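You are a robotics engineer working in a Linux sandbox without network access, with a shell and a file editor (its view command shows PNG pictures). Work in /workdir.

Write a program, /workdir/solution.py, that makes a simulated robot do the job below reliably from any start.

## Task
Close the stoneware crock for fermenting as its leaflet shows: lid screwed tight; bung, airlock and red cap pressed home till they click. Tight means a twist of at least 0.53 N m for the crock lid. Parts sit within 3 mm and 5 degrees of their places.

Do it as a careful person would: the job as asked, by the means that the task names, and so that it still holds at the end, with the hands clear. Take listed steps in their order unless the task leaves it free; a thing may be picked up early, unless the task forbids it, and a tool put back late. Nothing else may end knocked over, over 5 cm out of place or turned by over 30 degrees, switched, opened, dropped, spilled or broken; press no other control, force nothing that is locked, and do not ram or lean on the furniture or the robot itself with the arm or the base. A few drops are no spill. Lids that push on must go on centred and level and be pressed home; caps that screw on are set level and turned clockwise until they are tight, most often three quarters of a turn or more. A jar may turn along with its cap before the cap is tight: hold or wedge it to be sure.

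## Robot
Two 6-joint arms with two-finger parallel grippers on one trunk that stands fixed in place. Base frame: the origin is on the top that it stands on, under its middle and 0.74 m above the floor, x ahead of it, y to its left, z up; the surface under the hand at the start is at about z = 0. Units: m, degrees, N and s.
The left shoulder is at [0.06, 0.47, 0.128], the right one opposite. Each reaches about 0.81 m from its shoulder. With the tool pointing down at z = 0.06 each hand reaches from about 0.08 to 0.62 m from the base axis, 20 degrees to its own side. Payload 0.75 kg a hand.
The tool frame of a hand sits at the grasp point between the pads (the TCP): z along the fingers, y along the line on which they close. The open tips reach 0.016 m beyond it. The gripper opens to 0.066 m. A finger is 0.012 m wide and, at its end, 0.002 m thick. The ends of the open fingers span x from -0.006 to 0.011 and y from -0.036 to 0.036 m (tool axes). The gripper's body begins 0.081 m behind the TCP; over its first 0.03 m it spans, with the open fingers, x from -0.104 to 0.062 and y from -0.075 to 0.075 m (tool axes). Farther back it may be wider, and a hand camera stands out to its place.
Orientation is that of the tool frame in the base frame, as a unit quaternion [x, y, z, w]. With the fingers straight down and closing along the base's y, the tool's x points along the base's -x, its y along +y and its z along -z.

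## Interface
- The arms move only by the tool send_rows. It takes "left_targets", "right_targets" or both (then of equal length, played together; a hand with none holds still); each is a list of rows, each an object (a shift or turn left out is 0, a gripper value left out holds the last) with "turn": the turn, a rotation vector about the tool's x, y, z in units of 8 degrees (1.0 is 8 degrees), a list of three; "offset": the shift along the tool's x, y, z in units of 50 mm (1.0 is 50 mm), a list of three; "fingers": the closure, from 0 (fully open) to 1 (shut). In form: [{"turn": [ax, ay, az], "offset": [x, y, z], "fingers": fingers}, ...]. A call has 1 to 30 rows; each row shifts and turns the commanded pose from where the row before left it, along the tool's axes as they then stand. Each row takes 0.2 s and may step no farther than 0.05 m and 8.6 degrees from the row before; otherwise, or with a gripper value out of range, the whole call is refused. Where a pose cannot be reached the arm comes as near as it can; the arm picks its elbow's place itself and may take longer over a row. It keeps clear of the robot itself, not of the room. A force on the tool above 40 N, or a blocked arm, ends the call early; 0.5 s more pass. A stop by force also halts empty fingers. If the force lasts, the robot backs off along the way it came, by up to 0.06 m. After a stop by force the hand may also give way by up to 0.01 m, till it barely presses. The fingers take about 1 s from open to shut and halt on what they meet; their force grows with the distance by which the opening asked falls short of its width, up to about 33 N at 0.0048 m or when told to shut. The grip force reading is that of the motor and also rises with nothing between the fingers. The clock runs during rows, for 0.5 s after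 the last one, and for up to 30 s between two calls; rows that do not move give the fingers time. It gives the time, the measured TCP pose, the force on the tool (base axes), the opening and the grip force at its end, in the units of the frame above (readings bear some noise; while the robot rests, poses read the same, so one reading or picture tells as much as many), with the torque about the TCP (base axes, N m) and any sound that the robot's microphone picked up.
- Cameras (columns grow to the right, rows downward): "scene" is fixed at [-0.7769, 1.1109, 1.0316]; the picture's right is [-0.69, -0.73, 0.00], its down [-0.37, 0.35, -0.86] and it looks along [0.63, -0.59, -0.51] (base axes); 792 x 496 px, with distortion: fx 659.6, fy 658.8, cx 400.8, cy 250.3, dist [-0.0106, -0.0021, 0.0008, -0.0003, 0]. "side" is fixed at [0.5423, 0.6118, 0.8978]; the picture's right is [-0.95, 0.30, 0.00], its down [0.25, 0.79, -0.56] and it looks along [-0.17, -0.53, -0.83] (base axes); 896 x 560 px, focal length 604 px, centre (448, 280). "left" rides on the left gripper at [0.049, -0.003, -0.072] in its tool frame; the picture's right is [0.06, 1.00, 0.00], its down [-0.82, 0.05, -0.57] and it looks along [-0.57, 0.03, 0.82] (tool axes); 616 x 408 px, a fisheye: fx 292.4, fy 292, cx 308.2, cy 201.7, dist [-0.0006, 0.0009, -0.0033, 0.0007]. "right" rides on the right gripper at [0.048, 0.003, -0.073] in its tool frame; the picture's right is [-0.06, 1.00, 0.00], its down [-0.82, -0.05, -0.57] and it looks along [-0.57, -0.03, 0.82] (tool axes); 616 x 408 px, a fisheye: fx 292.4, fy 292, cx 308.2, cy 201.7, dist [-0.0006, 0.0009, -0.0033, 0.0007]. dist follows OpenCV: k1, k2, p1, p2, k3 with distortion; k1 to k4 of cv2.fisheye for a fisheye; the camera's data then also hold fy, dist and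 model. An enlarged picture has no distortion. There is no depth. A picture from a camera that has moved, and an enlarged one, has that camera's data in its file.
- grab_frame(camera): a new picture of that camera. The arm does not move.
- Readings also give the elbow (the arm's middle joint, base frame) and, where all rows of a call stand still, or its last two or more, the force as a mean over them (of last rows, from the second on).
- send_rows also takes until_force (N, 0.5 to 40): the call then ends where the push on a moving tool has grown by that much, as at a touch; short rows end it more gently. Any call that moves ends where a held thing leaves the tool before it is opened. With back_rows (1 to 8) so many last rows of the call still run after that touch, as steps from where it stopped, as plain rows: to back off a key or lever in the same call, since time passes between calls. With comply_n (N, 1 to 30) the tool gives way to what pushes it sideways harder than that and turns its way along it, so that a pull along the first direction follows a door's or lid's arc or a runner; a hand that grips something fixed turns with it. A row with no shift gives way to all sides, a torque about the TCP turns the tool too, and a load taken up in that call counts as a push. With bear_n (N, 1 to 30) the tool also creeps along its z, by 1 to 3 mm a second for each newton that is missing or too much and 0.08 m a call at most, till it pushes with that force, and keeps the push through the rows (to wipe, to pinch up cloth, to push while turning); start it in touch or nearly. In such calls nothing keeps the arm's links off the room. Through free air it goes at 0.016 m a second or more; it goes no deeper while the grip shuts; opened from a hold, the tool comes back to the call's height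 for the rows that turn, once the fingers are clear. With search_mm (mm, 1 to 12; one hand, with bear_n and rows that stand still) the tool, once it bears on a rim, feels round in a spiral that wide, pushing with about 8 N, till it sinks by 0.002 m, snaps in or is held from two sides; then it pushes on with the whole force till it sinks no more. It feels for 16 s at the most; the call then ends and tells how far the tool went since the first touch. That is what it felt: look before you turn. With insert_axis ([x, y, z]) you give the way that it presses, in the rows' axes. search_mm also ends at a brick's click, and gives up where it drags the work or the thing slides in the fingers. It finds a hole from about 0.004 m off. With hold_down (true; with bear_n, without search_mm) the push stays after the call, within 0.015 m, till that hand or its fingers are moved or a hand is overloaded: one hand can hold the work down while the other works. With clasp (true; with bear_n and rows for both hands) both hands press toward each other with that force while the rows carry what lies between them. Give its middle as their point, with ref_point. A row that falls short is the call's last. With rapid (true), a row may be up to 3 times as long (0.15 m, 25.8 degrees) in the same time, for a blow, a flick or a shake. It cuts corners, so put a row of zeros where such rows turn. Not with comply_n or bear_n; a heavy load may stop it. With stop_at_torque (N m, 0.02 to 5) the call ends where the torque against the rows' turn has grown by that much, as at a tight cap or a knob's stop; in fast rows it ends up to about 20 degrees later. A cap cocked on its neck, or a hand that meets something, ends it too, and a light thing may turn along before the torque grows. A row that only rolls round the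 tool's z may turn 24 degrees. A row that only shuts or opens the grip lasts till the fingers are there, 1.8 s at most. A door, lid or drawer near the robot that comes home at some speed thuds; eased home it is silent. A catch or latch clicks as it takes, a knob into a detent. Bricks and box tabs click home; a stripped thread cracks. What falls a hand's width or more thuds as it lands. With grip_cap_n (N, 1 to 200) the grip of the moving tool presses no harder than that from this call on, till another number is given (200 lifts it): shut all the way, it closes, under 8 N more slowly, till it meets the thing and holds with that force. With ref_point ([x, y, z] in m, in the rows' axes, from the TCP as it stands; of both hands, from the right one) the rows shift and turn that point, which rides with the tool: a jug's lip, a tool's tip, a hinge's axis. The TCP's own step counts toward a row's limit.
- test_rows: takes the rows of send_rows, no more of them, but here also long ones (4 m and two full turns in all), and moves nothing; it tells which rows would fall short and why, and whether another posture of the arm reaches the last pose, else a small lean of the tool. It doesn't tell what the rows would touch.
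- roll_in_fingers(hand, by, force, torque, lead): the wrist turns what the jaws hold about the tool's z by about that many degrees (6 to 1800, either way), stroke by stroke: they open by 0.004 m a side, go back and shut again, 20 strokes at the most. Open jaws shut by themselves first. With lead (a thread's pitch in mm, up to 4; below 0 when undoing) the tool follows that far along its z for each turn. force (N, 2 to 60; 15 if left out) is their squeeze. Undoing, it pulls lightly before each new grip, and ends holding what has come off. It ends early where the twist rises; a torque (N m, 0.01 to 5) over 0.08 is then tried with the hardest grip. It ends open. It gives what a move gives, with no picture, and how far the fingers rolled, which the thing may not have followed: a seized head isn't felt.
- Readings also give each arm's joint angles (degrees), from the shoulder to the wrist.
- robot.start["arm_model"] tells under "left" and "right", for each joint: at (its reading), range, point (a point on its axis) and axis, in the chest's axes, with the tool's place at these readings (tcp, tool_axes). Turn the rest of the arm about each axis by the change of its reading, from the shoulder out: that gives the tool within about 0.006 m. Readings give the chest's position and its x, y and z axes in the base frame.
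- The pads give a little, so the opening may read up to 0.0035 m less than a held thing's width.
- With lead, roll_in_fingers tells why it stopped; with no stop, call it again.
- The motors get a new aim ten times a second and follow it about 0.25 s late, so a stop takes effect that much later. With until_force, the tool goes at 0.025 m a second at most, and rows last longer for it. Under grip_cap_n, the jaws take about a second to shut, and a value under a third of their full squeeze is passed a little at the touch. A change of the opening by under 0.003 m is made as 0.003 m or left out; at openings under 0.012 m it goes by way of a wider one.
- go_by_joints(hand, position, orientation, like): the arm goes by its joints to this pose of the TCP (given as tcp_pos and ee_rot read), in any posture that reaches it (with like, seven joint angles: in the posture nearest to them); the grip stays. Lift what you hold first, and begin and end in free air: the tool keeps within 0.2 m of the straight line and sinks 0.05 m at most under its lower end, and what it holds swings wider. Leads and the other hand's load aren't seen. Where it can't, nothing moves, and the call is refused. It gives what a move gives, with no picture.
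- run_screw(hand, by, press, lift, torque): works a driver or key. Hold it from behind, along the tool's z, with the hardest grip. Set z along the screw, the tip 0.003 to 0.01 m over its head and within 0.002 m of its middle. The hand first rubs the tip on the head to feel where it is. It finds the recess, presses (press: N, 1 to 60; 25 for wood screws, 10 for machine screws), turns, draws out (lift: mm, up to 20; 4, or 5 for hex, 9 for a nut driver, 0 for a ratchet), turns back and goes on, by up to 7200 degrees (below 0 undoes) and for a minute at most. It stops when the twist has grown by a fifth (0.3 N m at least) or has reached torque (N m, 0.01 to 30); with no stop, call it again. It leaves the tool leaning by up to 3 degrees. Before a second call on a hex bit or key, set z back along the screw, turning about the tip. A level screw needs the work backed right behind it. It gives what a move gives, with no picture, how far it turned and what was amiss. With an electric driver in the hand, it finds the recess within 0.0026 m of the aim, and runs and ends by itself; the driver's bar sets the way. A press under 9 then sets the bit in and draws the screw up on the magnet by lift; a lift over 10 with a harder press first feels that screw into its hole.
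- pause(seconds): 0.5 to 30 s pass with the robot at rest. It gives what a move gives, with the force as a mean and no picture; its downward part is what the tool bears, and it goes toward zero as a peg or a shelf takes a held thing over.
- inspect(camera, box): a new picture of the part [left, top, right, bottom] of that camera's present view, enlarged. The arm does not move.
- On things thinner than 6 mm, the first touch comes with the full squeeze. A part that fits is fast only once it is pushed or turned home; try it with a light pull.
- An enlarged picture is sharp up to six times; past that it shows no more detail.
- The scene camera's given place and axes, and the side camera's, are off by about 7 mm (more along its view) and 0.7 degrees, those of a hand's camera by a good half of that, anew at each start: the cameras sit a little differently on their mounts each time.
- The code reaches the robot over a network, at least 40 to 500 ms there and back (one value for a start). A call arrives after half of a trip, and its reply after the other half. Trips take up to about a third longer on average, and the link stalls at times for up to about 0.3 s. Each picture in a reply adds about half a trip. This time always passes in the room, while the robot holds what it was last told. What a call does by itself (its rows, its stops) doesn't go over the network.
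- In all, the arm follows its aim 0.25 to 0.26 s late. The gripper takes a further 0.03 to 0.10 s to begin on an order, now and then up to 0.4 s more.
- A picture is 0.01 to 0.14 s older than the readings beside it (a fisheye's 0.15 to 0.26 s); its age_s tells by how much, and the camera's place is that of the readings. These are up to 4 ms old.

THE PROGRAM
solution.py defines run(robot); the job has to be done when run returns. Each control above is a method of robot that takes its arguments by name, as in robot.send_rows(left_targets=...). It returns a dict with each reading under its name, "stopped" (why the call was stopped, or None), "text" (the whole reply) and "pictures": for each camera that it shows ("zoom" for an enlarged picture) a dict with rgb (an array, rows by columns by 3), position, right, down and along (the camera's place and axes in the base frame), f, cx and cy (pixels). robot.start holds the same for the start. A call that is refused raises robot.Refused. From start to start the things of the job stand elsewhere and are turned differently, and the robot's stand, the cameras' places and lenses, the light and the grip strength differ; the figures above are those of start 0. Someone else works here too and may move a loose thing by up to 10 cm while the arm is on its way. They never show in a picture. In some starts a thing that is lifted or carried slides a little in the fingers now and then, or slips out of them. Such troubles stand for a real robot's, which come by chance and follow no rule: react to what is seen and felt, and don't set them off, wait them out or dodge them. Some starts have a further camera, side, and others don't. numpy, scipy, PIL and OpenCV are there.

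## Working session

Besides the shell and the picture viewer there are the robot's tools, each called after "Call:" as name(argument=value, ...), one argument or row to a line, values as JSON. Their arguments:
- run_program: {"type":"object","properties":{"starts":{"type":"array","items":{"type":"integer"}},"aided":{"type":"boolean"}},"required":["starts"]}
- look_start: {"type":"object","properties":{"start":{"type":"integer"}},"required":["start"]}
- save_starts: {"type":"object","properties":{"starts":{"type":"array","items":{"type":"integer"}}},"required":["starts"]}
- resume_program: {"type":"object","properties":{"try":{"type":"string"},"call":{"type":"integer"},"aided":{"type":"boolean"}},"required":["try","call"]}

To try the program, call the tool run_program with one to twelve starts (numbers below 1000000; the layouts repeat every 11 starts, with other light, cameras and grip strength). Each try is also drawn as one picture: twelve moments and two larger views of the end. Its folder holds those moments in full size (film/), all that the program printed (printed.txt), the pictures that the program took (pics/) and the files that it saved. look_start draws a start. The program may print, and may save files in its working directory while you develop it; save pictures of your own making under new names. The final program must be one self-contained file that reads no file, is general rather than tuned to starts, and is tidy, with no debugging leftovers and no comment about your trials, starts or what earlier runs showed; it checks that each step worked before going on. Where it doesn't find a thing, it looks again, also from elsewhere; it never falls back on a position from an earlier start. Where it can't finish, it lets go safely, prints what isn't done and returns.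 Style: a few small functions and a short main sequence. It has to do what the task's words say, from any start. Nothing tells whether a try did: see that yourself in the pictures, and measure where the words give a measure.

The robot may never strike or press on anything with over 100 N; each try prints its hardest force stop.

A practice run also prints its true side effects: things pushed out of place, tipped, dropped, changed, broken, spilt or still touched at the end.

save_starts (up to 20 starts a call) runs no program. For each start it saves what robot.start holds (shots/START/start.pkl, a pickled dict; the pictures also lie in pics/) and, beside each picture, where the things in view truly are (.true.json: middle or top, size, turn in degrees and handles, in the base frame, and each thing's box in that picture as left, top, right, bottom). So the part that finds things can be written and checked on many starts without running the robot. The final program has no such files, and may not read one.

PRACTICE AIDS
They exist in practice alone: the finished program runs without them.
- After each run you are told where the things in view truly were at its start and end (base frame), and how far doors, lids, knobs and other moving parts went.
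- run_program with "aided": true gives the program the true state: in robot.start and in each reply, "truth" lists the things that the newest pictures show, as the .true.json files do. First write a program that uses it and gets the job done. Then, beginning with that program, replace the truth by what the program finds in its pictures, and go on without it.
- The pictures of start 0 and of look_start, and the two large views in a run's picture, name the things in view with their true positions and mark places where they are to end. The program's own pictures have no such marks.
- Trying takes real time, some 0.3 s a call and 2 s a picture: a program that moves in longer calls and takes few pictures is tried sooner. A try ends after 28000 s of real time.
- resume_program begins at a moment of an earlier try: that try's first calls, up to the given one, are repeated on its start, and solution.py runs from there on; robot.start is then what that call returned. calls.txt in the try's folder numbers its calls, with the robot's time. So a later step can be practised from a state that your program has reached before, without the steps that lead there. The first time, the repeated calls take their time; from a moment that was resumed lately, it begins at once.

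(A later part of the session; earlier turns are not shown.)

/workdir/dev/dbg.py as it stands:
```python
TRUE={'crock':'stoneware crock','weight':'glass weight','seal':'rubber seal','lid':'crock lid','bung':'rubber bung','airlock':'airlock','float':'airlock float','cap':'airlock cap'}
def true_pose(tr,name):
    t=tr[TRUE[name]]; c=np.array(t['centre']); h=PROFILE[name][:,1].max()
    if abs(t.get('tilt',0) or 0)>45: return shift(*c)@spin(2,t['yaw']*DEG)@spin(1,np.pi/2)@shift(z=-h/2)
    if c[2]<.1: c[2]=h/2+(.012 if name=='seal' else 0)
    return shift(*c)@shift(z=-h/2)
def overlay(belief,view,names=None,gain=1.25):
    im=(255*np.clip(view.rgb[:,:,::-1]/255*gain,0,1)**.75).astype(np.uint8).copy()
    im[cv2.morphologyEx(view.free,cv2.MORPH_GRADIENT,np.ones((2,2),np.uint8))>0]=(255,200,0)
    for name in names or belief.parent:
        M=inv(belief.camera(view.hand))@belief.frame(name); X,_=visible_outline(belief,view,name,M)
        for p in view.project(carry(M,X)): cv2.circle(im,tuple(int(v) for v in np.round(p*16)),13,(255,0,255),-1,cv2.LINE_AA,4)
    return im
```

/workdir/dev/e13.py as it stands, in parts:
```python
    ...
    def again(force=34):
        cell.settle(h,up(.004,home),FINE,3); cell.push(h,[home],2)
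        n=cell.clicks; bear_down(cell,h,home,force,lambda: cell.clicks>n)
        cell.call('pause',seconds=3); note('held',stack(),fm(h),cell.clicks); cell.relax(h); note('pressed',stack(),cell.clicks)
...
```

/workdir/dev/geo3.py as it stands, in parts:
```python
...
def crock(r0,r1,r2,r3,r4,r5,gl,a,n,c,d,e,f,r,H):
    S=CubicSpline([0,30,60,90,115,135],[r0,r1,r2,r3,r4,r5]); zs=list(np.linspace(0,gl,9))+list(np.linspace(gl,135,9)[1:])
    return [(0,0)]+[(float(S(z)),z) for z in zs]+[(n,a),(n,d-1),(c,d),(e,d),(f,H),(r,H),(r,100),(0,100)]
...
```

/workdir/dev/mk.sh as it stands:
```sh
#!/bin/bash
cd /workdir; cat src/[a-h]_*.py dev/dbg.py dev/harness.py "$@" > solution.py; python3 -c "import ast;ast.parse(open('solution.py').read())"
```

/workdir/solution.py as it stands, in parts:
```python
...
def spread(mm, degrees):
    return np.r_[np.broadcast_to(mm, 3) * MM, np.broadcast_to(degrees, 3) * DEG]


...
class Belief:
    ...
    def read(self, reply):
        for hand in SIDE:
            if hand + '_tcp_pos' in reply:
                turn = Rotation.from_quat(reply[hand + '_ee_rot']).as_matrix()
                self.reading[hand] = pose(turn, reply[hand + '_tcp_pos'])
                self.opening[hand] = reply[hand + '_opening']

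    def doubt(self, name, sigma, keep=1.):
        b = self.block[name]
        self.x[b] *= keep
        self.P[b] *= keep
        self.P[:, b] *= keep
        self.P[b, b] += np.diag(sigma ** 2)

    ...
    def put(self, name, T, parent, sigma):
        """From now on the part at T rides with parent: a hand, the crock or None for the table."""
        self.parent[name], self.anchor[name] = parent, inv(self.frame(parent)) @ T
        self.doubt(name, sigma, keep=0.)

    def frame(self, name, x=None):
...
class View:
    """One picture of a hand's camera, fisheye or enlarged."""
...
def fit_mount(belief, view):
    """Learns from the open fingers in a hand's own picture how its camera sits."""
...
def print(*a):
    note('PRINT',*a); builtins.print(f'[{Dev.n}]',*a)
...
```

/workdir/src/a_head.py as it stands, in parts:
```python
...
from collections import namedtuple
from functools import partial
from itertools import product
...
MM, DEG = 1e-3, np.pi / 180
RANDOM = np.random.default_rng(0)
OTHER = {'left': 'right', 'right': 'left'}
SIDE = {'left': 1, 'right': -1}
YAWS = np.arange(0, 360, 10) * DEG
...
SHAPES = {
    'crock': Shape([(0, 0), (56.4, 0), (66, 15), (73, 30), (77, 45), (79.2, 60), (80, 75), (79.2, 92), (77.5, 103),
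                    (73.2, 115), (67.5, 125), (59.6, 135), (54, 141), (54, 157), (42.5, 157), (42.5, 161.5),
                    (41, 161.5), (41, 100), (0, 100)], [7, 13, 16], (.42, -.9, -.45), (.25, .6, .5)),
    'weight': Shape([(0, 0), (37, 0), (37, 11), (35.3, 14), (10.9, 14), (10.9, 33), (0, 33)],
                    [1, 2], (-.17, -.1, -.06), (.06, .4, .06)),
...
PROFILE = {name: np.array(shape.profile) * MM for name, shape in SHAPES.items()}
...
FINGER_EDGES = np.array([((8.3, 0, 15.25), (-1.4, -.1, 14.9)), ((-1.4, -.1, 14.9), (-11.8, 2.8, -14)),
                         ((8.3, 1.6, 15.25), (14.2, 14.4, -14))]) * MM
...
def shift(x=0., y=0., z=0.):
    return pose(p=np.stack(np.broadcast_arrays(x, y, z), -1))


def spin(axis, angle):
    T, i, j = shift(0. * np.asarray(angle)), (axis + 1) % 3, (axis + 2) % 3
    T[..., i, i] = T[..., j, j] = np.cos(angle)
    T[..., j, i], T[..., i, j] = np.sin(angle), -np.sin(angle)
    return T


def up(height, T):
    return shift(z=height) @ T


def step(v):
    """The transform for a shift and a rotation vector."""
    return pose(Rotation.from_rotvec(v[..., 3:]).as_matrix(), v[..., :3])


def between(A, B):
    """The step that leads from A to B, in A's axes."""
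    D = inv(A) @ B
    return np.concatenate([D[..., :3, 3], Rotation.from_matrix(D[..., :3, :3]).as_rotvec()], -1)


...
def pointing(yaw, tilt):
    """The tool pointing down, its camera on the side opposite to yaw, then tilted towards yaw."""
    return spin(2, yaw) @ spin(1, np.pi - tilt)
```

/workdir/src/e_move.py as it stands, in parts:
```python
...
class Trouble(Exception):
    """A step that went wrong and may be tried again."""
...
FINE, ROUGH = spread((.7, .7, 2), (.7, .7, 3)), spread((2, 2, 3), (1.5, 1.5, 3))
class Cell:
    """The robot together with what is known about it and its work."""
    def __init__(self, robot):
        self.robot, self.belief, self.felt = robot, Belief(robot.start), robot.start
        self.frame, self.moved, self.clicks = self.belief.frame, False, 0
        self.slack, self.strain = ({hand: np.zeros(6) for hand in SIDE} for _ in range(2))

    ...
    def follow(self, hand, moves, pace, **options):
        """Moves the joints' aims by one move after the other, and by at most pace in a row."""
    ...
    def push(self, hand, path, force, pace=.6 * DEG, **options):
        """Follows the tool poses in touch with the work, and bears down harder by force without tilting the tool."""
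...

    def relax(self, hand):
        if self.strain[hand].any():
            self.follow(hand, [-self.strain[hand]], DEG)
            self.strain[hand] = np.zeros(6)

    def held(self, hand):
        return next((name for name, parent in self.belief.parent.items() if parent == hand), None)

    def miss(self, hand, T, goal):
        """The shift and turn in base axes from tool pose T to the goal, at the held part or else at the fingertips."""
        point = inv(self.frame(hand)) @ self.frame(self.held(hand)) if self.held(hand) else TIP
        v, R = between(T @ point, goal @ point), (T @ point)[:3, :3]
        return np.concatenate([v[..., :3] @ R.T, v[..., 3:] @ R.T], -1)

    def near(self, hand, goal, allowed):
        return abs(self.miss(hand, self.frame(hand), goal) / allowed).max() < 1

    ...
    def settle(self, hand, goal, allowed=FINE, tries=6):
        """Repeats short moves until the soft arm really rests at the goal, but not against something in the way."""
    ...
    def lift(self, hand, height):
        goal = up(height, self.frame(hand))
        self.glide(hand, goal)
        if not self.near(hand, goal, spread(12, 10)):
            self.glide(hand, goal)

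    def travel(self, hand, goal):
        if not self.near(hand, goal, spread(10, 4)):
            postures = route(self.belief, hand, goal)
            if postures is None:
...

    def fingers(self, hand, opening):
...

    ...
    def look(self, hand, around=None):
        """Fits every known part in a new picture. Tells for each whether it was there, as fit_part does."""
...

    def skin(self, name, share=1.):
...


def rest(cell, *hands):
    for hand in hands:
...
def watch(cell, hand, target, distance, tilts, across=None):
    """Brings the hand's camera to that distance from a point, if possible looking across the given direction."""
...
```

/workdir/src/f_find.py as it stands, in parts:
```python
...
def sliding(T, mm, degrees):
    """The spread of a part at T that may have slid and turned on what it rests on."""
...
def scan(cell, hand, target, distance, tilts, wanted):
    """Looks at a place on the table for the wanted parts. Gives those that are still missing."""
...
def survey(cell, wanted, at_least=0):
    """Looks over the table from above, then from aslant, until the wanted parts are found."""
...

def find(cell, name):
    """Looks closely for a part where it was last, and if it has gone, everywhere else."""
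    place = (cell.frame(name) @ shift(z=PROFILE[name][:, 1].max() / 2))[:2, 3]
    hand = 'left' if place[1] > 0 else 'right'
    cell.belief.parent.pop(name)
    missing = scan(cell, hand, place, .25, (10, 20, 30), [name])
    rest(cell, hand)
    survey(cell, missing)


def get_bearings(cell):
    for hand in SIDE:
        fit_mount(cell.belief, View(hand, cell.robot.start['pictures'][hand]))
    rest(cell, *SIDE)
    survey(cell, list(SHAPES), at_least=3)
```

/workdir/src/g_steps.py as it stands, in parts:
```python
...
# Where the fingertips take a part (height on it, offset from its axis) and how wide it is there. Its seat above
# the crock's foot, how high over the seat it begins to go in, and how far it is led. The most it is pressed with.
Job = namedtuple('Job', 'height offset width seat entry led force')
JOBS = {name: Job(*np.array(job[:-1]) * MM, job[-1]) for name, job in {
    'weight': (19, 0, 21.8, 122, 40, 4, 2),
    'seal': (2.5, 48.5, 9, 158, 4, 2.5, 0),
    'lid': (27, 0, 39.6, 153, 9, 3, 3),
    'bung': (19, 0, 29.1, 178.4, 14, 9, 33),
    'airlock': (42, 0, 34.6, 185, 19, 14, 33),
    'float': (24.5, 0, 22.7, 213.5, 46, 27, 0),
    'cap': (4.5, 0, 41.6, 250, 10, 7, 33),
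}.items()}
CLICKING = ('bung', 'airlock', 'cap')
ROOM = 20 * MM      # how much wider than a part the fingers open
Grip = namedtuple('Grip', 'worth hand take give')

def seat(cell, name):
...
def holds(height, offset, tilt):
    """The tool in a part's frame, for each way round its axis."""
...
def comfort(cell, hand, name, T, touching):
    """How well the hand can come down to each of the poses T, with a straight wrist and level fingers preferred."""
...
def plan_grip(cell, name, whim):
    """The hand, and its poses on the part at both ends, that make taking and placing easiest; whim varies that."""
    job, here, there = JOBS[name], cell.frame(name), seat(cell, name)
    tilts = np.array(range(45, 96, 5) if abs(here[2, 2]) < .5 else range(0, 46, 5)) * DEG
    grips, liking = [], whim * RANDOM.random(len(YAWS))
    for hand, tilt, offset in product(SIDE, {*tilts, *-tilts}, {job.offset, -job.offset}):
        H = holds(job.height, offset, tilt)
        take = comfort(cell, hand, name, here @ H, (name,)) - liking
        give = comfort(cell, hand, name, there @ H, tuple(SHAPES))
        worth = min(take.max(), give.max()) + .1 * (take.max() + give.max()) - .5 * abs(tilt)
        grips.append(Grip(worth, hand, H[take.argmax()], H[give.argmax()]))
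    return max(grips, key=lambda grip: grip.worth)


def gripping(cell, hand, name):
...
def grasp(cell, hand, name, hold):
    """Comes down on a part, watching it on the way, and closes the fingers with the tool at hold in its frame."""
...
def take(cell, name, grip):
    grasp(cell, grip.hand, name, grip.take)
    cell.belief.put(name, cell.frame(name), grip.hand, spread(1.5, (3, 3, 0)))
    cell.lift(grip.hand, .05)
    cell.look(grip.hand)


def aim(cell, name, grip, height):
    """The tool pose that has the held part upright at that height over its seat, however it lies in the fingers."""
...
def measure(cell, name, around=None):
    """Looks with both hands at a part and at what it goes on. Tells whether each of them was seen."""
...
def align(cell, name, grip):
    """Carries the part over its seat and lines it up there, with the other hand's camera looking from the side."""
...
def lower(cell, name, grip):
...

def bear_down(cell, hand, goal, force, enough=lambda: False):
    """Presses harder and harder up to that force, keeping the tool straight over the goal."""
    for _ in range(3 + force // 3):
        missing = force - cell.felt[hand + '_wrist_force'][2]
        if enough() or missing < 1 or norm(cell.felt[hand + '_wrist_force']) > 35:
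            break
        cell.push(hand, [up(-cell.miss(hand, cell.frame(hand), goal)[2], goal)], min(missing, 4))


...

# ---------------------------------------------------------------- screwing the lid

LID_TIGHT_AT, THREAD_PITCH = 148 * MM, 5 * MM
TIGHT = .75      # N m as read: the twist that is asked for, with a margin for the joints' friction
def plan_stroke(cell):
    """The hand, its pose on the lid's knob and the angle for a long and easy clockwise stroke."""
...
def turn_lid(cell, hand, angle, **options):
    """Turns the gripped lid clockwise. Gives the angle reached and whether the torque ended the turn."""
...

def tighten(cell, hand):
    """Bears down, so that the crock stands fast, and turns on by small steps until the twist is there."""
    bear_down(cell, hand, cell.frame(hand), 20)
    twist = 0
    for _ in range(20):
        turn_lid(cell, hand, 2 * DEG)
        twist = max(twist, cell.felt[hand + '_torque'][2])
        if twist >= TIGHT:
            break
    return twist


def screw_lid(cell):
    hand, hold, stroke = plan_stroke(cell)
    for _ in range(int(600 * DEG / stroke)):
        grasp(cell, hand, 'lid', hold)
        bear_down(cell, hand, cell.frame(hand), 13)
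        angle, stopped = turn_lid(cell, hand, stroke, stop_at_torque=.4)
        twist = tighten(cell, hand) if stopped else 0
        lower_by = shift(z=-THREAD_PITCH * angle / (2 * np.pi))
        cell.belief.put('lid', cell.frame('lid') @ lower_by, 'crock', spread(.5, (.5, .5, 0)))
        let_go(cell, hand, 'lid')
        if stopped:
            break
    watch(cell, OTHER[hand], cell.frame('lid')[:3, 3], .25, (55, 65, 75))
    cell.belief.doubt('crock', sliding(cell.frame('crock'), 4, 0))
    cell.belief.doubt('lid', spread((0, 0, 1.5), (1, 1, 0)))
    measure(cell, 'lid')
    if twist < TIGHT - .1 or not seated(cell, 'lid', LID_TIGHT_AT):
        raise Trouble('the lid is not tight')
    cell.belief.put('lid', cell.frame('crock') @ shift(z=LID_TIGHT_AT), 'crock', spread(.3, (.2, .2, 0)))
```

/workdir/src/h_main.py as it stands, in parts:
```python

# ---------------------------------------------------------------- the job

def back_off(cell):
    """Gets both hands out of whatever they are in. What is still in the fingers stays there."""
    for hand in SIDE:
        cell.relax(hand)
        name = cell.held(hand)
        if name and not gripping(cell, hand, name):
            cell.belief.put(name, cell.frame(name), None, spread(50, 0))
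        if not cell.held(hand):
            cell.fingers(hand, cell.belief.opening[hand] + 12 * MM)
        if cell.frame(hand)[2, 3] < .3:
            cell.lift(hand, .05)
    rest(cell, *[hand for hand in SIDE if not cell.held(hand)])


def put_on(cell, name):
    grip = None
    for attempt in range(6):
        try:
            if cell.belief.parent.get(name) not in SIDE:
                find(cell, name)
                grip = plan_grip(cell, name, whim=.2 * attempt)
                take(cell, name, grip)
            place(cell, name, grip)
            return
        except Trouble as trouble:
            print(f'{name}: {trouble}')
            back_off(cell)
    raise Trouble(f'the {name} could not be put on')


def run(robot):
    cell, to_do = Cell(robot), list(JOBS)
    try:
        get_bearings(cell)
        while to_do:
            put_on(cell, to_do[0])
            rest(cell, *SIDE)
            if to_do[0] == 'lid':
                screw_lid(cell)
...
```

```bash
cd /workdir; python3 - <<'EOF'
import re
p='src/e_move.py'; s=open(p).read()
s=s.replace('''    def relax(self, hand):
        if self.strain[hand].any():
            self.follow(hand, [-self.strain[hand]], DEG)
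            self.strain[hand] = np.zeros(6)
''','''    def relax(self, hand):
        """Takes most of the load off the work. What is left keeps it down and keeps it from being turned back."""
        if self.strain[hand].any():
            self.follow(hand, [-self.strain[hand] * [.85, .85, .85, .85, .85, 0]], .6 * DEG)
            self.strain[hand] = np.zeros(6)
''')
s=s.replace("self.frame, self.moved, self.clicks = self.belief.frame, False, 0","self.frame, self.moved, self.clicks, self.grip = self.belief.frame, False, 0, None")
open(p,'w').write(s)

p='src/f_find.py'; s=open(p).read()
a=s.index('def find('); b=s.index('def get_bearings')
s=s[:a]+'''def find(cell, name):
    """Looks closely for a part where it was last, and if it has gone, everywhere else on the table."""
    missing = [name]
    if name in cell.belief.parent:
        place = cell.skin(name).mean(0)[:2]
        hand = 'left' if place[1] > 0 else 'right'
        del cell.belief.parent[name]
        missing = scan(cell, hand, place, .25, (10, 20, 30), missing)
        rest(cell, hand)
    survey(cell, missing)


'''+s[b:]
s=s.replace("survey(cell, list(SHAPES), at_least=3)","survey(cell, [name for name in SHAPES if name not in cell.belief.parent], at_least=3)")
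open(p,'w').write(s)

p='src/g_steps.py'; s=open(p).read()
s=s.replace('''# the crock's foot, how high over the seat it begins to go in, and how far it is led. The most it is pressed with.
Job = namedtuple('Job', 'height offset width seat entry led force')
JOBS = {name: Job(*np.array(job[:-1]) * MM, job[-1]) for name, job in {
    'weight': (19, 0, 21.8, 122, 40, 4, 2),
    'seal': (2.5, 48.5, 9, 158, 4, 2.5, 0),
    'lid': (27, 0, 39.6, 153, 9, 3, 3),
    'bung': (19, 0, 29.1, 178.4, 14, 9, 33),
    'airlock': (42, 0, 34.6, 185, 19, 14, 33),
    'float': (24.5, 0, 22.7, 213.5, 46, 27, 0),
    'cap': (4.5, 0, 41.6, 250, 10, 7, 33),
}.items()}
''','''# the crock's foot, how high over the seat it begins to go in, and how far down it is led. All in mm.
Job = namedtuple('Job', 'height offset width seat entry led')
JOBS = {name: Job(*np.array(job) * MM) for name, job in {
    'weight': (19, 0, 21.8, 122, 40, 2.5),
    'seal': (2.5, 48.5, 9, 158, 4, 2.5),
    'lid': (27, 0, 39.6, 153, 9, 3),
    'bung': (19, 0, 29.1, 178.4, 14, 9),
    'airlock': (42, 0, 34.6, 185, 19, 14),
    'float': (24.5, 0, 22.7, 213.5, 46, 27),
    'cap': (4.5, 0, 41.6, 250, 10, 4),
}.items()}
''')
s=s.replace("Grip = namedtuple('Grip', 'worth hand take give')","PRESS = 33          # N: the hardest push on a part that has to click\nGrip = namedtuple('Grip', 'worth hand take give origin')")
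s=s.replace("take = comfort(cell, hand, name, here @ H, (name,)) - liking","take = comfort(cell, hand, name, here @ H, tuple(SHAPES) if cell.belief.parent[name] else (name,)) - liking")
s=s.replace("grips.append(Grip(worth, hand, H[take.argmax()], H[give.argmax()]))","grips.append(Grip(worth, hand, H[take.argmax()], H[give.argmax()], here))")
s=s.replace('''    cell.belief.put(name, cell.frame(name), grip.hand, spread(1.5, (3, 3, 0)))
''','''    cell.belief.put(name, cell.frame(name), grip.hand, spread(1.5, (3, 3, 0)))
    cell.grip = grip
''')
a=s.index('def bear_down('); b=s.index('# ---------------------------------------------------------------- screwing the lid')
s=s[:a]+'''def clicked(cell, name):
    """Whether the part and all under it were heard to click home, and none to pop out again."""
    return cell.clicks > CLICKING.index(name)


def bear_down(cell, hand, goal, name):
    """Presses harder and harder until the part has clicked, keeping the tool straight over the goal."""
    for _ in range(14):
        force = cell.felt[hand + '_wrist_force']
        if clicked(cell, name) or force[2] > PRESS - 1 or norm(force) > PRESS + 2:
            break
        cell.push(hand, [up(-cell.miss(hand, cell.frame(hand), goal)[2], goal)], min(PRESS - force[2], 4))


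def let_go(cell, hand, name):
    cell.relax(hand)
    cell.fingers(hand, JOBS[name].width + ROOM)
    cell.lift(hand, .055)


def seated(cell, name, height):
    off = between(cell.frame('crock') @ shift(z=height), cell.frame(name))
    lean = np.arccos(min(1, cell.frame(name)[2, 2]))
    leeway = 2 if name == 'float' else 1
    return max(norm(off[:2]) / (2.7 * MM), abs(off[2]) / (3 * MM), lean / (4 * DEG)) < leeway


def place(cell, name, grip):
    """Sets the held part on its seat and lets go. Bung and airlock are pressed in first."""
    hand = grip.hand
    align(cell, name, grip)
    lower(cell, name, grip)
    if name in ('lid', *CLICKING):
        cell.push(hand, [aim(cell, name, grip, 0)], 2)
        if name in CLICKING[:-1]:
            bear_down(cell, hand, aim(cell, name, grip, 0), name)
        if not cell.near(hand, aim(cell, name, grip, 0), spread((5, 5, 6), 8)):
            raise Trouble(f'the {name} does not go down')
    leeway = spread(.3, (.3, .3, 0)) if name in CLICKING and clicked(cell, name) else spread(2.5, (3, 3, 0))
    cell.belief.put(name, seat(cell, name), 'crock', leeway)
    cell.belief.doubt('crock', sliding(cell.frame('crock'), 2, 0))
    let_go(cell, hand, name)


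def check_seat(cell, name, height):
    """Looks at a part on the crock, if need be from other sides too, and tells whether it sits at that height."""
    for attempt in range(3):
        if attempt:
            hand = list(SIDE)[attempt % 2]
            rest(cell, OTHER[hand])
            watch(cell, hand, cell.skin(name).mean(0), .2, (25, 35, 45))
            cell.belief.doubt(name, spread(2, (3, 3, 0)))
        seen = measure(cell, name, cell.skin(name))[0]
        if seen and seated(cell, name, height):
            return True
    if not seen:
        cell.belief.parent.pop(name)
    return False


def put_on(cell, name, attempt):
    """Gets a part to its seat from wherever it is: on the table, in a hand or askew on the crock."""
    if cell.belief.parent.get(name) not in SIDE:
        if cell.belief.parent.get(name) is None:
            find(cell, name)
        elif check_seat(cell, name, JOBS[name].seat):
            return
        take(cell, name, plan_grip(cell, name, whim=.2 * attempt))
    place(cell, name, cell.grip)
    if not check_seat(cell, name, JOBS[name].seat):
        raise Trouble(f'the {name} does not sit right')


# ---------------------------------------------------------------- pressing home

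def best_hold(cell, name, options):
    """The hand and the pose on a part of the crock that is easiest to take, of options (poses, drawback)."""
    choices = []
    for hand, (H, drawback) in product(SIDE, options):
        worth = comfort(cell, hand, name, cell.frame(name) @ H, tuple(SHAPES)) - drawback + .1 * RANDOM.random(len(H))
        choices.append((worth.max(), hand, H[worth.argmax()]))
    return max(choices, key=lambda choice: choice[0])[1:]


def press_cap(cell):
    """Presses on the middle of the cap with the shut fingertips."""
    options = []
    for tilt in np.arange(-45, 46, 5) * DEG:
        corner = shift(*FINGER_EDGES[0, int(tilt < 0)] * [1, 0, 1])
        H = spin(2, YAWS) @ shift(z=PROFILE['cap'][:, 1].max()) @ pointing(0, tilt) @ inv(corner)
        options.append((H, .5 * abs(abs(tilt) - 15 * DEG)))
    hand, hold = best_hold(cell, 'cap', options)
    rest(cell, OTHER[hand])
    cell.fingers(hand, 0)
    cell.travel(hand, up(.03, cell.frame('cap') @ hold))
    for height in (12 * MM, 4 * MM):
        cell.look(hand, cell.skin('cap'))
        cell.settle(hand, up(height, cell.frame('cap') @ hold), ROUGH, 3)
    cell.push(hand, [cell.frame('cap') @ hold], 2)
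    bear_down(cell, hand, cell.frame(hand), 'cap')
    cell.relax(hand)
    cell.lift(hand, .04)


def press_by(cell, part, name):
    """Takes hold of the bung or the airlock where it sits, and presses until all up to the named part has clicked."""
    tilts = np.array(range(0, 31, 5) if part == 'bung' else range(60, 96, 5)) * DEG
    hand, hold = best_hold(cell, part, [(holds(JOBS[part].height, 0, tilt), .5 * abs(tilt))
                                        for tilt in {*tilts, *-tilts}])
    rest(cell, OTHER[hand])
    grasp(cell, hand, part, hold)
    bear_down(cell, hand, cell.frame(hand), name)
    let_go(cell, hand, part)


def press_home(cell, name, attempt):
    """Sees to it that the part, and all under it, has clicked."""
    if name == 'cap' and not clicked(cell, name):
        press_cap(cell)
    if not clicked(cell, name):
        press_by(cell, 'bung' if name == 'bung' else 'airlock', name)
    if not clicked(cell, name):
        raise Trouble(f'the {name} has not clicked')


'''+s[b:]
a=s.index('def tighten(')
s=s[:a]+'''def tighten(cell, hand):
    """Bears down, so that the crock stands fast, and turns on by small steps until the twist is there."""
    cell.push(hand, [cell.frame(hand)], 22)
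    twists = []
    while len(twists) < 3 or max(twists) < TIGHT and len(twists) < 16:
        turn_lid(cell, hand, 2 * DEG)
        twists.append(cell.felt[hand + '_torque'][2])
    return max(twists)


def screw_lid(cell, attempt):
    hand, hold, stroke = plan_stroke(cell)
    for _ in range(int(600 * DEG / stroke)):
        grasp(cell, hand, 'lid', hold)
        cell.push(hand, [cell.frame(hand)], 13)
        angle, stopped = turn_lid(cell, hand, stroke, stop_at_torque=.4)
        twist = tighten(cell, hand) if stopped else 0
        lower_by = shift(z=-THREAD_PITCH * angle / (2 * np.pi))
        cell.belief.put('lid', cell.frame('lid') @ lower_by, 'crock', spread(.5, (.5, .5, 0)))
        let_go(cell, hand, 'lid')
        if stopped:
            break
    watch(cell, OTHER[hand], cell.frame('lid')[:3, 3], .25, (55, 65, 75))
    cell.belief.doubt('crock', sliding(cell.frame('crock'), 4, 0))
    cell.belief.doubt('lid', spread((0, 0, 1.5), (1, 1, 0)))
    measure(cell, 'lid')
    if twist < TIGHT - .1 or not seated(cell, 'lid', LID_TIGHT_AT):
        raise Trouble('the lid is not tight')
    cell.belief.put('lid', cell.frame('crock') @ shift(z=LID_TIGHT_AT), 'crock', spread(.3, (.2, .2, 0)))
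'''
open(p,'w').write(s)

open('src/h_main.py','w').write('''

# ---------------------------------------------------------------- the job

def back_off(cell):
    """Gets both hands out of whatever they are in. What is still in the fingers stays there."""
    for hand in SIDE:
        cell.relax(hand)
        name = cell.held(hand)
        if name and not gripping(cell, hand, name):
            cell.belief.put(name, cell.frame(name), None, spread(50, 0))
        if not cell.held(hand):
            cell.fingers(hand, cell.belief.opening[hand] + 12 * MM)
        if cell.frame(hand)[2, 3] < .28:
            cell.lift(hand, .05)
    rest(cell, *[hand for hand in SIDE if not cell.held(hand)])


def persist(cell, task, *arguments, tries=5):
    """Does a step, and after trouble backs off and does it again. The hands end at rest."""
    for attempt in range(tries):
        try:
            if attempt:
                back_off(cell)
            task(cell, *arguments, attempt)
            return rest(cell, *SIDE)
        except Trouble as trouble:
            print(f'Trouble: {trouble}.')
    raise Trouble('it failed again and again')


def put_back(cell, attempt):
    """Sets down what a hand still holds, where it was taken."""
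    back_off(cell)
    for hand in SIDE:
        name = cell.held(hand)
        if name:
            goal = cell.grip.origin @ inv(cell.frame(name)) @ cell.frame(hand)
            cell.travel(hand, up(.05, goal))
            cell.settle(hand, up(2 * MM, goal), ROUGH)
            cell.belief.put(name, cell.frame(name), None, spread(3, 3))
            let_go(cell, hand, name)


def run(robot):
    cell = Cell(robot)
    steps = [('finding the parts', get_bearings),
             ('weight in', put_on, 'weight'),
             ('seal on', put_on, 'seal'),
             ('lid on', put_on, 'lid'), ('lid tight', screw_lid),
             ('bung in', put_on, 'bung'), ('bung home', press_home, 'bung'),
             ('airlock in', put_on, 'airlock'), ('airlock home', press_home, 'airlock'),
             ('float in', put_on, 'float'),
             ('cap on', put_on, 'cap'), ('cap home', press_home, 'cap')]
    try:
        while steps:
            persist(cell, *steps[0][1:])
            steps.pop(0)
        print('The crock is closed.')
    except Trouble:
        print('Not done:', ', '.join(step[0] for step in steps))
        with suppress(Trouble):
            persist(cell, put_back, tries=2)
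''')
p='src/a_head.py'; s=open(p).read()
s=s.replace("from functools import partial","from contextlib import suppress\nfrom functools import partial")
open(p,'w').write(s)
p='src/f_find.py'; s=open(p).read()
s=s.replace('''def get_bearings(cell):
    for hand in SIDE:
        fit_mount(cell.belief, View(hand, cell.robot.start['pictures'][hand]))
''','''def get_bearings(cell, attempt):
    for hand in SIDE:
        if not attempt:
            fit_mount(cell.belief, View(hand, cell.robot.start['pictures'][hand]))
''')
open(p,'w').write(s)
p='src/g_steps.py'; s=open(p).read()
s=s.replace('''            find(cell, name)
        elif check_seat(cell, name, JOBS[name].seat):
            return
''','''            find(cell, name)
        elif check_seat(cell, name, JOBS[name].seat):
            return
        if name not in cell.belief.parent:
            find(cell, name)
''')
s=s.replace('''        if cell.belief.parent.get(name) is None:
            find(cell, name)
        elif check_seat(cell, name, JOBS[name].seat):
            return
        if name not in cell.belief.parent:
            find(cell, name)
''','''        if cell.belief.parent.get(name) == 'crock' and check_seat(cell, name, JOBS[name].seat):
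            return
        if cell.belief.parent.get(name) != 'crock':
            find(cell, name)
''')
open(p,'w').write(s)
EOF
grep -n "def put_on" -A14 src/g_steps.py; dev/mk.sh; python3 -m pyflakes solution.py 2>/dev/null | head
```

```text
186:def put_on(cell, name, attempt):
187-    """Gets a part to its seat from wherever it is: on the table, in a hand or askew on the crock."""
188-    if cell.belief.parent.get(name) not in SIDE:
189-        if cell.belief.parent.get(name) == 'crock' and check_seat(cell, name, JOBS[name].seat):
190-            return
191-        if cell.belief.parent.get(name) != 'crock':
192-            find(cell, name)
193-        take(cell, name, plan_grip(cell, name, whim=.2 * attempt))
194-    place(cell, name, cell.grip)
195-    if not check_seat(cell, name, JOBS[name].seat):
196-        raise Trouble(f'the {name} does not sit right')
197-
198-
199-# ---------------------------------------------------------------- pressing home
200-
```

```bash
cd /workdir; python3 - <<'EOF'
p='src/g_steps.py'; s=open(p).read()
a=s.index('def seated('); b=s.index('def place(')
s=s[:a]+'''def seated(cell, name, height):
    off = between(cell.frame('crock') @ shift(z=height), cell.frame(name))
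    lean = np.arccos(min(1, cell.frame(name)[2, 2]))
    allowed = np.array(ASKEW.get(name, (3, 3, 4))) * [MM, MM, DEG]
    return (np.array([norm(off[:2]), abs(off[2]), lean]) < allowed).all()


'''+s[b:]
s=s.replace("CLICKING = ('bung', 'airlock', 'cap')","# How far a part may be seen off its seat: sideways and in height (mm), and in lean (degrees).\nASKEW = {'weight': (2.7, 5, 4), 'seal': (2.5, 1.7, 2), 'lid': (2.7, 2, 2.5), 'float': (6, 6, 8)}\nCLICKING = ('bung', 'airlock', 'cap')")
s=s.replace('''def clicked(cell, name):
    """Whether the part and all under it were heard to click home, and none to pop out again."""
    return cell.clicks > CLICKING.index(name)''','''def clicked(cell, name):
    """Whether the part and all under it were heard to click home, and none to pop out again."""
    return name in CLICKING[:max(cell.clicks, 0)]''')
s=s.replace("if name in CLICKING and clicked(cell, name) else","if clicked(cell, name) else")
s=s.replace("if seen and seated(cell, name, height):","if clicked(cell, name) or seen and seated(cell, name, JOBS[name].seat):")
s=s.replace("def check_seat(cell, name, height):","def check_seat(cell, name):").replace("check_seat(cell, name, JOBS[name].seat)","check_seat(cell, name)")
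s=s.replace("and tells whether it sits at that height","and tells whether it sits right")
open(p,'w').write(s)
EOF
dev/mk.sh; cat > dev/sum.py <<'EOF'
import sys,re,glob,os
for d in sorted(glob.glob(f'/workdir/runs/{sys.argv[1]}_start*'),key=os.path.getmtime):
    L=open(d+'/notes.txt').read().split('\n'); print('==',os.path.basename(d),L[-2])
    out=[]
    for l in L:
        l=re.sub(r' +',' ',l)
        if 'heard' in l: out.append(l.replace(' heard: ',''))
        elif 'stopped:' in l and 'torque grew' not in l or 'MOVED' in l: out.append('\n  '+l[:130]+'\n  ')
        elif 'seated False' in l: out.append('\n  '+l[:130]+'\n  ')
    tw=[re.findall(r'M\[(.*?)\]',l)[0].split()[-1] for l in L if 'turn_lid' in l]
    print('  twists',' '.join(tw)); print('  ',' '.join(out))
EOF
```

```text
(no output)
```

Call:
run_program(
  starts=[11,12,13,14,16,17],
  aided=true,
)

```text
start 11: the program ran to its end; ended at 942 s after 543 calls; force stops 0; side effects: none; picture: runs/025_start11/film.png
truly, at the start (base frame, m): stoneware crock middle [0.383, -0.006, 0.081], turned 117.0 degrees; glass weight middle [0.312, 0.204, 0.017], turned -52.0 degrees; rubber seal middle [0.443, 0.199, 0.015], turned -86.0 degrees; airlock float middle [0.135, 0.081, 0.015], turned -169.0 degrees; crock lid middle [0.497, -0.24, 0.022], turned -92.0 degrees; rubber bung middle [0.376, -0.419, 0.013], turned -7.0 degrees; airlock middle [0.168, -0.018, 0.017], turned 145.0 degrees; airlock cap middle [0.275, -0.345, 0.006], turned 10.0 degrees; seal rest middle [0.443, 0.199, 0.006], turned -86.0 degrees; airlock holder middle [0.3, -0.23, 0.013], turned -90.0 degrees; fermenting crock leaflet middle [0.633, 0.254, 0.133], turned -88.0 degrees; light switch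 rocker middle [0.734, 0.1, 0.453], turned to 7.0 degrees (shut -7.0, open 7.0)
truly, at the end (base frame, m): stoneware crock middle [0.386, -0.014, 0.081], turned 112.0 degrees; glass weight middle [0.386, -0.013, 0.139], turned -27.0 degrees; rubber seal middle [0.385, -0.014, 0.161], turned -146.0 degrees; airlock float middle [0.387, -0.011, 0.228], turned 134.0 degrees; crock lid middle [0.386, -0.014, 0.17], turned -70.0 degrees; rubber bung middle [0.386, -0.014, 0.191], turned 81.0 degrees; airlock middle [0.386, -0.014, 0.222], turned 71.0 degrees; airlock cap middle [0.386, -0.014, 0.256], turned 101.0 degrees; airlock holder middle [0.3, -0.23, 0.013], turned -90.0 degrees; seal rest middle [0.441, 0.201, 0.006], turned -86.0 degrees; lemon quarter middle [0.221, -0.675, 0.019], turned -38.0 degrees; lemon quarter middle [0.124, -0.67, 0.019], turned -55.0 degrees
truly, parts that move: light switch rocker turns from -7 (shut) to 7 (open) degrees: 7 at the start, 7 to 7 on the way, 7 at the end
[543] The crock is closed.

start 12: the program ran to its end; ended at 885 s after 517 calls; force stops 1, the hardest at 40 N; side effects: none; picture: runs/025_start12/film.png
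truly, at the start (base frame, m): stoneware crock middle [0.272, 0.029, 0.081], turned 16.0 degrees; glass weight middle [0.244, 0.189, 0.017], turned -93.0 degrees; rubber seal middle [0.382, 0.207, 0.015], turned -103.0 degrees; airlock float middle [0.131, 0.2, 0.015], turned -128.0 degrees; crock lid middle [0.557, -0.197, 0.022], turned -55.0 degrees; rubber bung middle [0.391, -0.359, 0.013], turned 110.0 degrees; airlock middle [0.122, -0.213, 0.017], turned -32.0 degrees; airlock cap middle [0.23, -0.314, 0.006], turned -22.0 degrees; airlock holder middle [0.25, -0.18, 0.013], turned -90.0 degrees; seal rest middle [0.382, 0.207, 0.006], turned -103.0 degrees; fermenting crock leaflet middle [0.579, 0.286, 0.133], turned -92.0 degrees; light switch rocker middle [0.683, 0.15, 0.453], turned to 7.0 degrees (shut -7.0, open 7.0)
truly, at the end (base frame, m): stoneware crock middle [0.271, 0.029, 0.081], turned 15.0 degrees; glass weight middle [0.271, 0.029, 0.139], turned -124.0 degrees; rubber seal middle [0.272, 0.03, 0.161], turned -137.0 degrees; airlock float middle [0.271, 0.028, 0.228], turned -65.0 degrees; crock lid middle [0.271, 0.029, 0.17], turned -41.0 degrees; rubber bung middle [0.271, 0.029, 0.191], turned -160.0 degrees; airlock middle [0.271, 0.029, 0.222], turned -91.0 degrees; airlock cap middle [0.271, 0.029, 0.256], turned -74.0 degrees; airlock holder middle [0.25, -0.18, 0.013], turned -90.0 degrees; lemon quarter middle [0.171, -0.625, 0.019], turned -38.0 degrees; seal rest middle [0.381, 0.208, 0.006], turned -103.0 degrees; lemon quarter middle [0.074, -0.62, 0.019], turned -55.0 degrees; lemon board middle [0.12, -0.655, 0.005], turned -90.0 degrees; lemon quarter middle [0.164, -0.7, 0.019], turned -63.0 degrees; fermenting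 crock leaflet middle [0.579, 0.286, 0.133], turned -92.0 degrees
truly, parts that move: light switch rocker turns from -7 (shut) to 7 (open) degrees: 7 at the start, 7 to 7 on the way, 7 at the end
[358] Trouble: the float is not where it was.
[476] Trouble: stopped in row 3 (left hand): the force on the tool passed its limit at 40 N (the readings are from after the stop); the commanded pose is now the measured one.
[517] The crock is closed.

start 13: the program ran to its end; ended at 1057 s after 577 calls; force stops 3, the hardest at 42 N; side effects: none; picture: runs/025_start13/film.png
truly, at the start (base frame, m): stoneware crock middle [0.316, 0.052, 0.081], turned -101.0 degrees; glass weight middle [0.133, -0.003, 0.017], turned -94.0 degrees; rubber seal middle [0.392, 0.226, 0.015], turned -95.0 degrees; airlock float middle [0.269, 0.236, 0.015], turned 114.0 degrees; crock lid middle [0.492, -0.2, 0.022], turned 113.0 degrees; rubber bung middle [0.203, -0.095, 0.013], turned -107.0 degrees; airlock middle [0.378, -0.389, 0.017], turned -93.0 degrees; airlock cap middle [0.19, -0.307, 0.006], turned 90.0 degrees; airlock holder middle [0.25, -0.18, 0.013], turned -90.0 degrees; seal rest middle [0.392, 0.226, 0.006], turned -95.0 degrees; fermenting crock leaflet middle [0.578, 0.346, 0.133], turned -90.0 degrees; light switch rocker middle [0.683, 0.15, 0.453], turned to 7.0 degrees (shut -7.0, open 7.0)
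truly, at the end (base frame, m): stoneware crock middle [0.316, 0.052, 0.081], turned -103.0 degrees; glass weight middle [0.315, 0.052, 0.139], turned -95.0 degrees; rubber seal middle [0.316, 0.052, 0.161], turned -110.0 degrees; airlock float middle [0.316, 0.051, 0.228], turned 133.0 degrees; crock lid middle [0.316, 0.052, 0.17], turned 159.0 degrees; rubber bung middle [0.316, 0.052, 0.191], turned -89.0 degrees; airlock middle [0.316, 0.052, 0.222], turned -140.0 degrees; airlock cap middle [0.316, 0.052, 0.256], turned 6.0 degrees; airlock holder middle [0.25, -0.18, 0.013], turned -90.0 degrees; seal rest middle [0.389, 0.227, 0.006], turned -96.0 degrees; lemon quarter middle [0.171, -0.625, 0.019], turned -38.0 degrees; lemon quarter middle [0.074, -0.62, 0.019], turned -55.0 degrees; lemon board middle [0.12, -0.655, 0.005], turned -90.0 degrees; fermenting crock leaflet middle [0.578, 0.346, 0.133], turned -90.0 degrees; lemon quarter middle [0.164, -0.7, 0.019], turned -63.0 degrees
truly, parts that move: light switch rocker turns from -7 (shut) to 7 (open) degrees: 7 at the start, 7 to 7 on the way, 7 at the end
[474] Trouble: the airlock is not where it was.
[495] Trouble: stopped in row 2 (left hand): the force on the tool passed its limit at 42 N (the readings are from after the stop); the commanded pose is now the measured one.
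[518] Trouble: stopped in row 1 (left hand): the force on the tool passed its limit at 40 N (the readings are from after the stop); the commanded pose is now the measured one.
[537] Trouble: stopped in row 3 (left hand): the force on the tool passed its limit at 40 N (the readings are from after the stop); the commanded pose is now the measured one.
[577] The crock is closed.

start 14: the program ran to its end; ended at 882 s after 521 calls; force stops 1, the hardest at 40 N; side effects: none; picture: runs/025_start14/film.png
truly, at the start (base frame, m): stoneware crock middle [0.254, 0.018, 0.081], turned -85.0 degrees; glass weight middle [0.221, 0.182, 0.017], turned 149.0 degrees; rubber seal middle [0.441, 0.191, 0.015], turned -75.0 degrees; airlock float middle [0.49, 0.361, 0.015], turned 79.0 degrees; crock lid middle [0.567, -0.032, 0.022], turned 74.0 degrees; rubber bung middle [0.442, -0.283, 0.013], turned 144.0 degrees; airlock middle [0.446, -0.174, 0.017], turned -106.0 degrees; airlock cap middle [0.344, -0.358, 0.006], turned -125.0 degrees; airlock holder middle [0.3, -0.18, 0.013], turned -90.0 degrees; seal rest middle [0.441, 0.191, 0.006], turned -75.0 degrees; fermenting crock leaflet middle [0.634, 0.293, 0.133], turned -90.0 degrees
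truly, at the end (base frame, m): stoneware crock middle [0.254, 0.018, 0.081], turned -85.0 degrees; glass weight middle [0.254, 0.018, 0.139], turned 109.0 degrees; rubber seal middle [0.254, 0.019, 0.161], turned -124.0 degrees; airlock float middle [0.254, 0.017, 0.228], turned 49.0 degrees; crock lid middle [0.254, 0.018, 0.17], turned 62.0 degrees; rubber bung middle [0.254, 0.018, 0.191], turned -143.0 degrees; airlock middle [0.254, 0.018, 0.222], turned -40.0 degrees; airlock cap middle [0.254, 0.018, 0.256], turned -24.0 degrees; airlock holder middle [0.3, -0.18, 0.013], turned -90.0 degrees; lemon quarter middle [0.221, -0.625, 0.019], turned -38.0 degrees; lemon quarter middle [0.124, -0.62, 0.019], turned -55.0 degrees; lemon board middle [0.17, -0.655, 0.005], turned -90.0 degrees; seal rest middle [0.438, 0.194, 0.006], turned -75.0 degrees; lemon quarter middle [0.214, -0.7, 0.019], turned -63.0 degrees; lemon quarter middle [0.117, -0.7, 0.019], turned -30.0 degrees
truly, parts that move: light switch rocker turns from -7 (shut) to 7 (open) degrees: 7 at the start, 7 to 7 on the way, 7 at the end
[437] Trouble: the cap does not go down.
[481] Trouble: stopped in row 2 (left hand): the force on the tool passed its limit at 40 N (the readings are from after the stop); the commanded pose is now the measured one.
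[521] The crock is closed.

start 16: the program ran to its end; ended at 1069 s after 583 calls; force stops 0; side effects: none; picture: runs/025_start16/film.png
truly, at the start (base frame, m): stoneware crock middle [0.414, 0.009, 0.081], turned -106.0 degrees; glass weight middle [0.245, 0.245, 0.017], turned -83.0 degrees; rubber seal middle [0.43, 0.213, 0.015], turned -82.0 degrees; airlock float middle [0.251, 0.126, 0.015], turned 88.0 degrees; crock lid middle [0.443, -0.179, 0.022], turned 78.0 degrees; rubber bung middle [0.219, -0.034, 0.013], turned 118.0 degrees; airlock middle [0.23, -0.389, 0.017], turned -36.0 degrees; airlock cap middle [0.55, -0.309, 0.006], turned 176.0 degrees; airlock holder middle [0.3, -0.23, 0.013], turned -90.0 degrees; seal rest middle [0.43, 0.213, 0.006], turned -82.0 degrees
truly, at the end (base frame, m): stoneware crock middle [0.403, 0.005, 0.081], turned -118.0 degrees; glass weight middle [0.403, 0.004, 0.139], turned -158.0 degrees; rubber seal middle [0.403, 0.006, 0.161], turned -65.0 degrees; airlock float middle [0.403, 0.005, 0.228], turned 100.0 degrees; crock lid middle [0.403, 0.005, 0.17], turned 25.0 degrees; rubber bung middle [0.403, 0.005, 0.191], turned 105.0 degrees; airlock middle [0.403, 0.005, 0.222], turned -140.0 degrees; airlock cap middle [0.403, 0.005, 0.256], turned 166.0 degrees; airlock holder middle [0.3, -0.23, 0.013], turned -90.0 degrees; seal rest middle [0.427, 0.215, 0.006], turned -83.0 degrees; lemon quarter middle [0.221, -0.675, 0.019], turned -38.0 degrees; lemon quarter middle [0.124, -0.67, 0.019], turned -55.0 degrees
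truly, parts that move: light switch rocker turns from -7 (shut) to 7 (open) degrees: 7 at the start, 7 to 7 on the way, 7 at the end
[48] Trouble: the weight is not where it was.
[165] Trouble: stopped in row 4 (right hand): the held thing left the tool; the commanded pose is now the measured one.
[583] The crock is closed.

start 17: the program ran to its end; ended at 950 s after 548 calls; force stops 0; side effects: none; picture: runs/025_start17/film.png
truly, at the start (base frame, m): stoneware crock middle [0.451, -0.081, 0.081], turned -120.0 degrees; glass weight middle [0.277, 0.1, 0.017], turned -175.0 degrees; rubber seal middle [0.342, 0.248, 0.015], turned -104.0 degrees; airlock float middle [0.154, -0.016, 0.015], turned -147.0 degrees; crock lid middle [0.507, -0.308, 0.022], turned -9.0 degrees; rubber bung middle [0.254, -0.035, 0.013], turned -173.0 degrees; airlock middle [0.273, -0.088, 0.017], turned 142.0 degrees; airlock cap middle [0.361, -0.297, 0.006], turned 63.0 degrees; seal rest middle [0.342, 0.248, 0.006], turned -104.0 degrees; airlock holder middle [0.25, -0.18, 0.013], turned -90.0 degrees; fermenting crock leaflet middle [0.571, 0.275, 0.133], turned -90.0 degrees; light switch rocker middle [0.684, 0.15, 0.453], turned to 7.0 degrees (shut -7.0, open 7.0)
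truly, at the end (base frame, m): stoneware crock middle [0.452, -0.084, 0.081], turned -122.0 degrees; glass weight middle [0.452, -0.084, 0.139], turned 157.0 degrees; rubber seal middle [0.452, -0.084, 0.161], turned -38.0 degrees; airlock float middle [0.451, -0.084, 0.228], turned 135.0 degrees; crock lid middle [0.452, -0.084, 0.17], turned 0.0 degrees; rubber bung middle [0.452, -0.084, 0.191], turned 131.0 degrees; airlock middle [0.452, -0.084, 0.222], turned -80.0 degrees; airlock cap middle [0.452, -0.084, 0.256], turned 18.0 degrees; airlock holder middle [0.25, -0.18, 0.013], turned -90.0 degrees; seal rest middle [0.343, 0.251, 0.006], turned -108.0 degrees; lemon quarter middle [0.171, -0.625, 0.019], turned -38.0 degrees; lemon quarter middle [0.074, -0.62, 0.019], turned -55.0 degrees; lemon board middle [0.12, -0.655, 0.005], turned -90.0 degrees; fermenting crock leaflet middle [0.571, 0.275, 0.133], turned -90.0 degrees; lemon quarter middle [0.163, -0.7, 0.019], turned -63.0 degrees
truly, parts that move: light switch rocker turns from -7 (shut) to 7 (open) degrees: 7 at the start, 7 to 7 on the way, 7 at the end
[58] Trouble: stopped in row 5 (right hand): the held thing left the tool; the commanded pose is now the measured one.
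[548] The crock is closed.
```

```bash
cd /workdir; python3 dev/sum.py 025
```

```text
== 025_start12 real 1147 s, cpu 70 s
  twists 18. 18. 47. -9. 35. 55. 81.
   [291]snap [338]snap 
  [356] MOVED float [0.131, 0.2, 0.015] -> [0.102, 0.137, 0.015] tilt 0
   [450]pop [472]snap 
  [476] stopped: stopped in row 3 (left hand): the force on the tool passed its limit at 40 N (the readings are from after the stop)
   [513]snap
== 025_start14 real 1225 s, cpu 67 s
  twists 16. 14. -44. 33. 70. 73. 63. 71. 37. 42. 49. 71. 66. 68. 75.
   [292]snap [338]snap [437]pop [478]snap 
  [481] stopped: stopped in row 2 (left hand): the force on the tool passed its limit at 40 N (the readings are from after the stop)
   [517]snap
== 025_start17 real 1202 s, cpu 65 s
  twists 22. 21. 24. 19. 22. 17. -52. 36. 84. 92.
   
  [58] stopped: stopped in row 5 (right hand): the held thing left the tool; the commanded pose is now the measured one
   
  [131] MOVED seal [0.342, 0.248, 0.015] -> [0.344, 0.252, 0.015] tilt 1
   [383]snap [432]snap [544]snap, pop [545]snap
== 025_start11 real 1258 s, cpu 66 s
  twists 22. 22. 20. 25. 25. 15. -57. 51. 82. 77.
   
  [111] MOVED seal [0.443, 0.199, 0.015] -> [0.441, 0.203, 0.015] tilt 0
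   [348]snap [398]snap [498]pop [519]snap [539]snap
== 025_start16 real 1397 s, cpu 76 s
  twists 19. 17. 14. 6. 19. 18. -33. 33. 57. 78.
   
  [46] MOVED weight [0.245, 0.245, 0.017] -> [0.287, 0.276, 0.017] tilt 0
   
  [165] stopped: stopped in row 4 (right hand): the held thing left the tool; the commanded pose is now the measured one
   
  [309] MOVED crock [0.408, 0.007, 0.081] -> [0.404, 0.005, 0.081] tilt 0
   [388]snap [437]snap [438]pop [439]snap [536]snap, pop [578]snap
== 025_start13 real 1442 s, cpu 72 s
  twists 12. 13. -32. 53. 69. 55. 59. 72. 65. 68. 39. 35. 41. 44. 53. 63. 64. 44. 51.
   [298]snap [347]snap [464]snap, pop 
  [495] stopped: stopped in row 2 (left hand): the force on the tool passed its limit at 42 N (the readings are from after the stop)
   
  [518] stopped: stopped in row 1 (left hand): the force on the tool passed its limit at 40 N (the readings are from after the stop)
   
  [537] stopped: stopped in row 3 (left hand): the force on the tool passed its limit at 40 N (the readings are from after the stop)
   [573]snap
```

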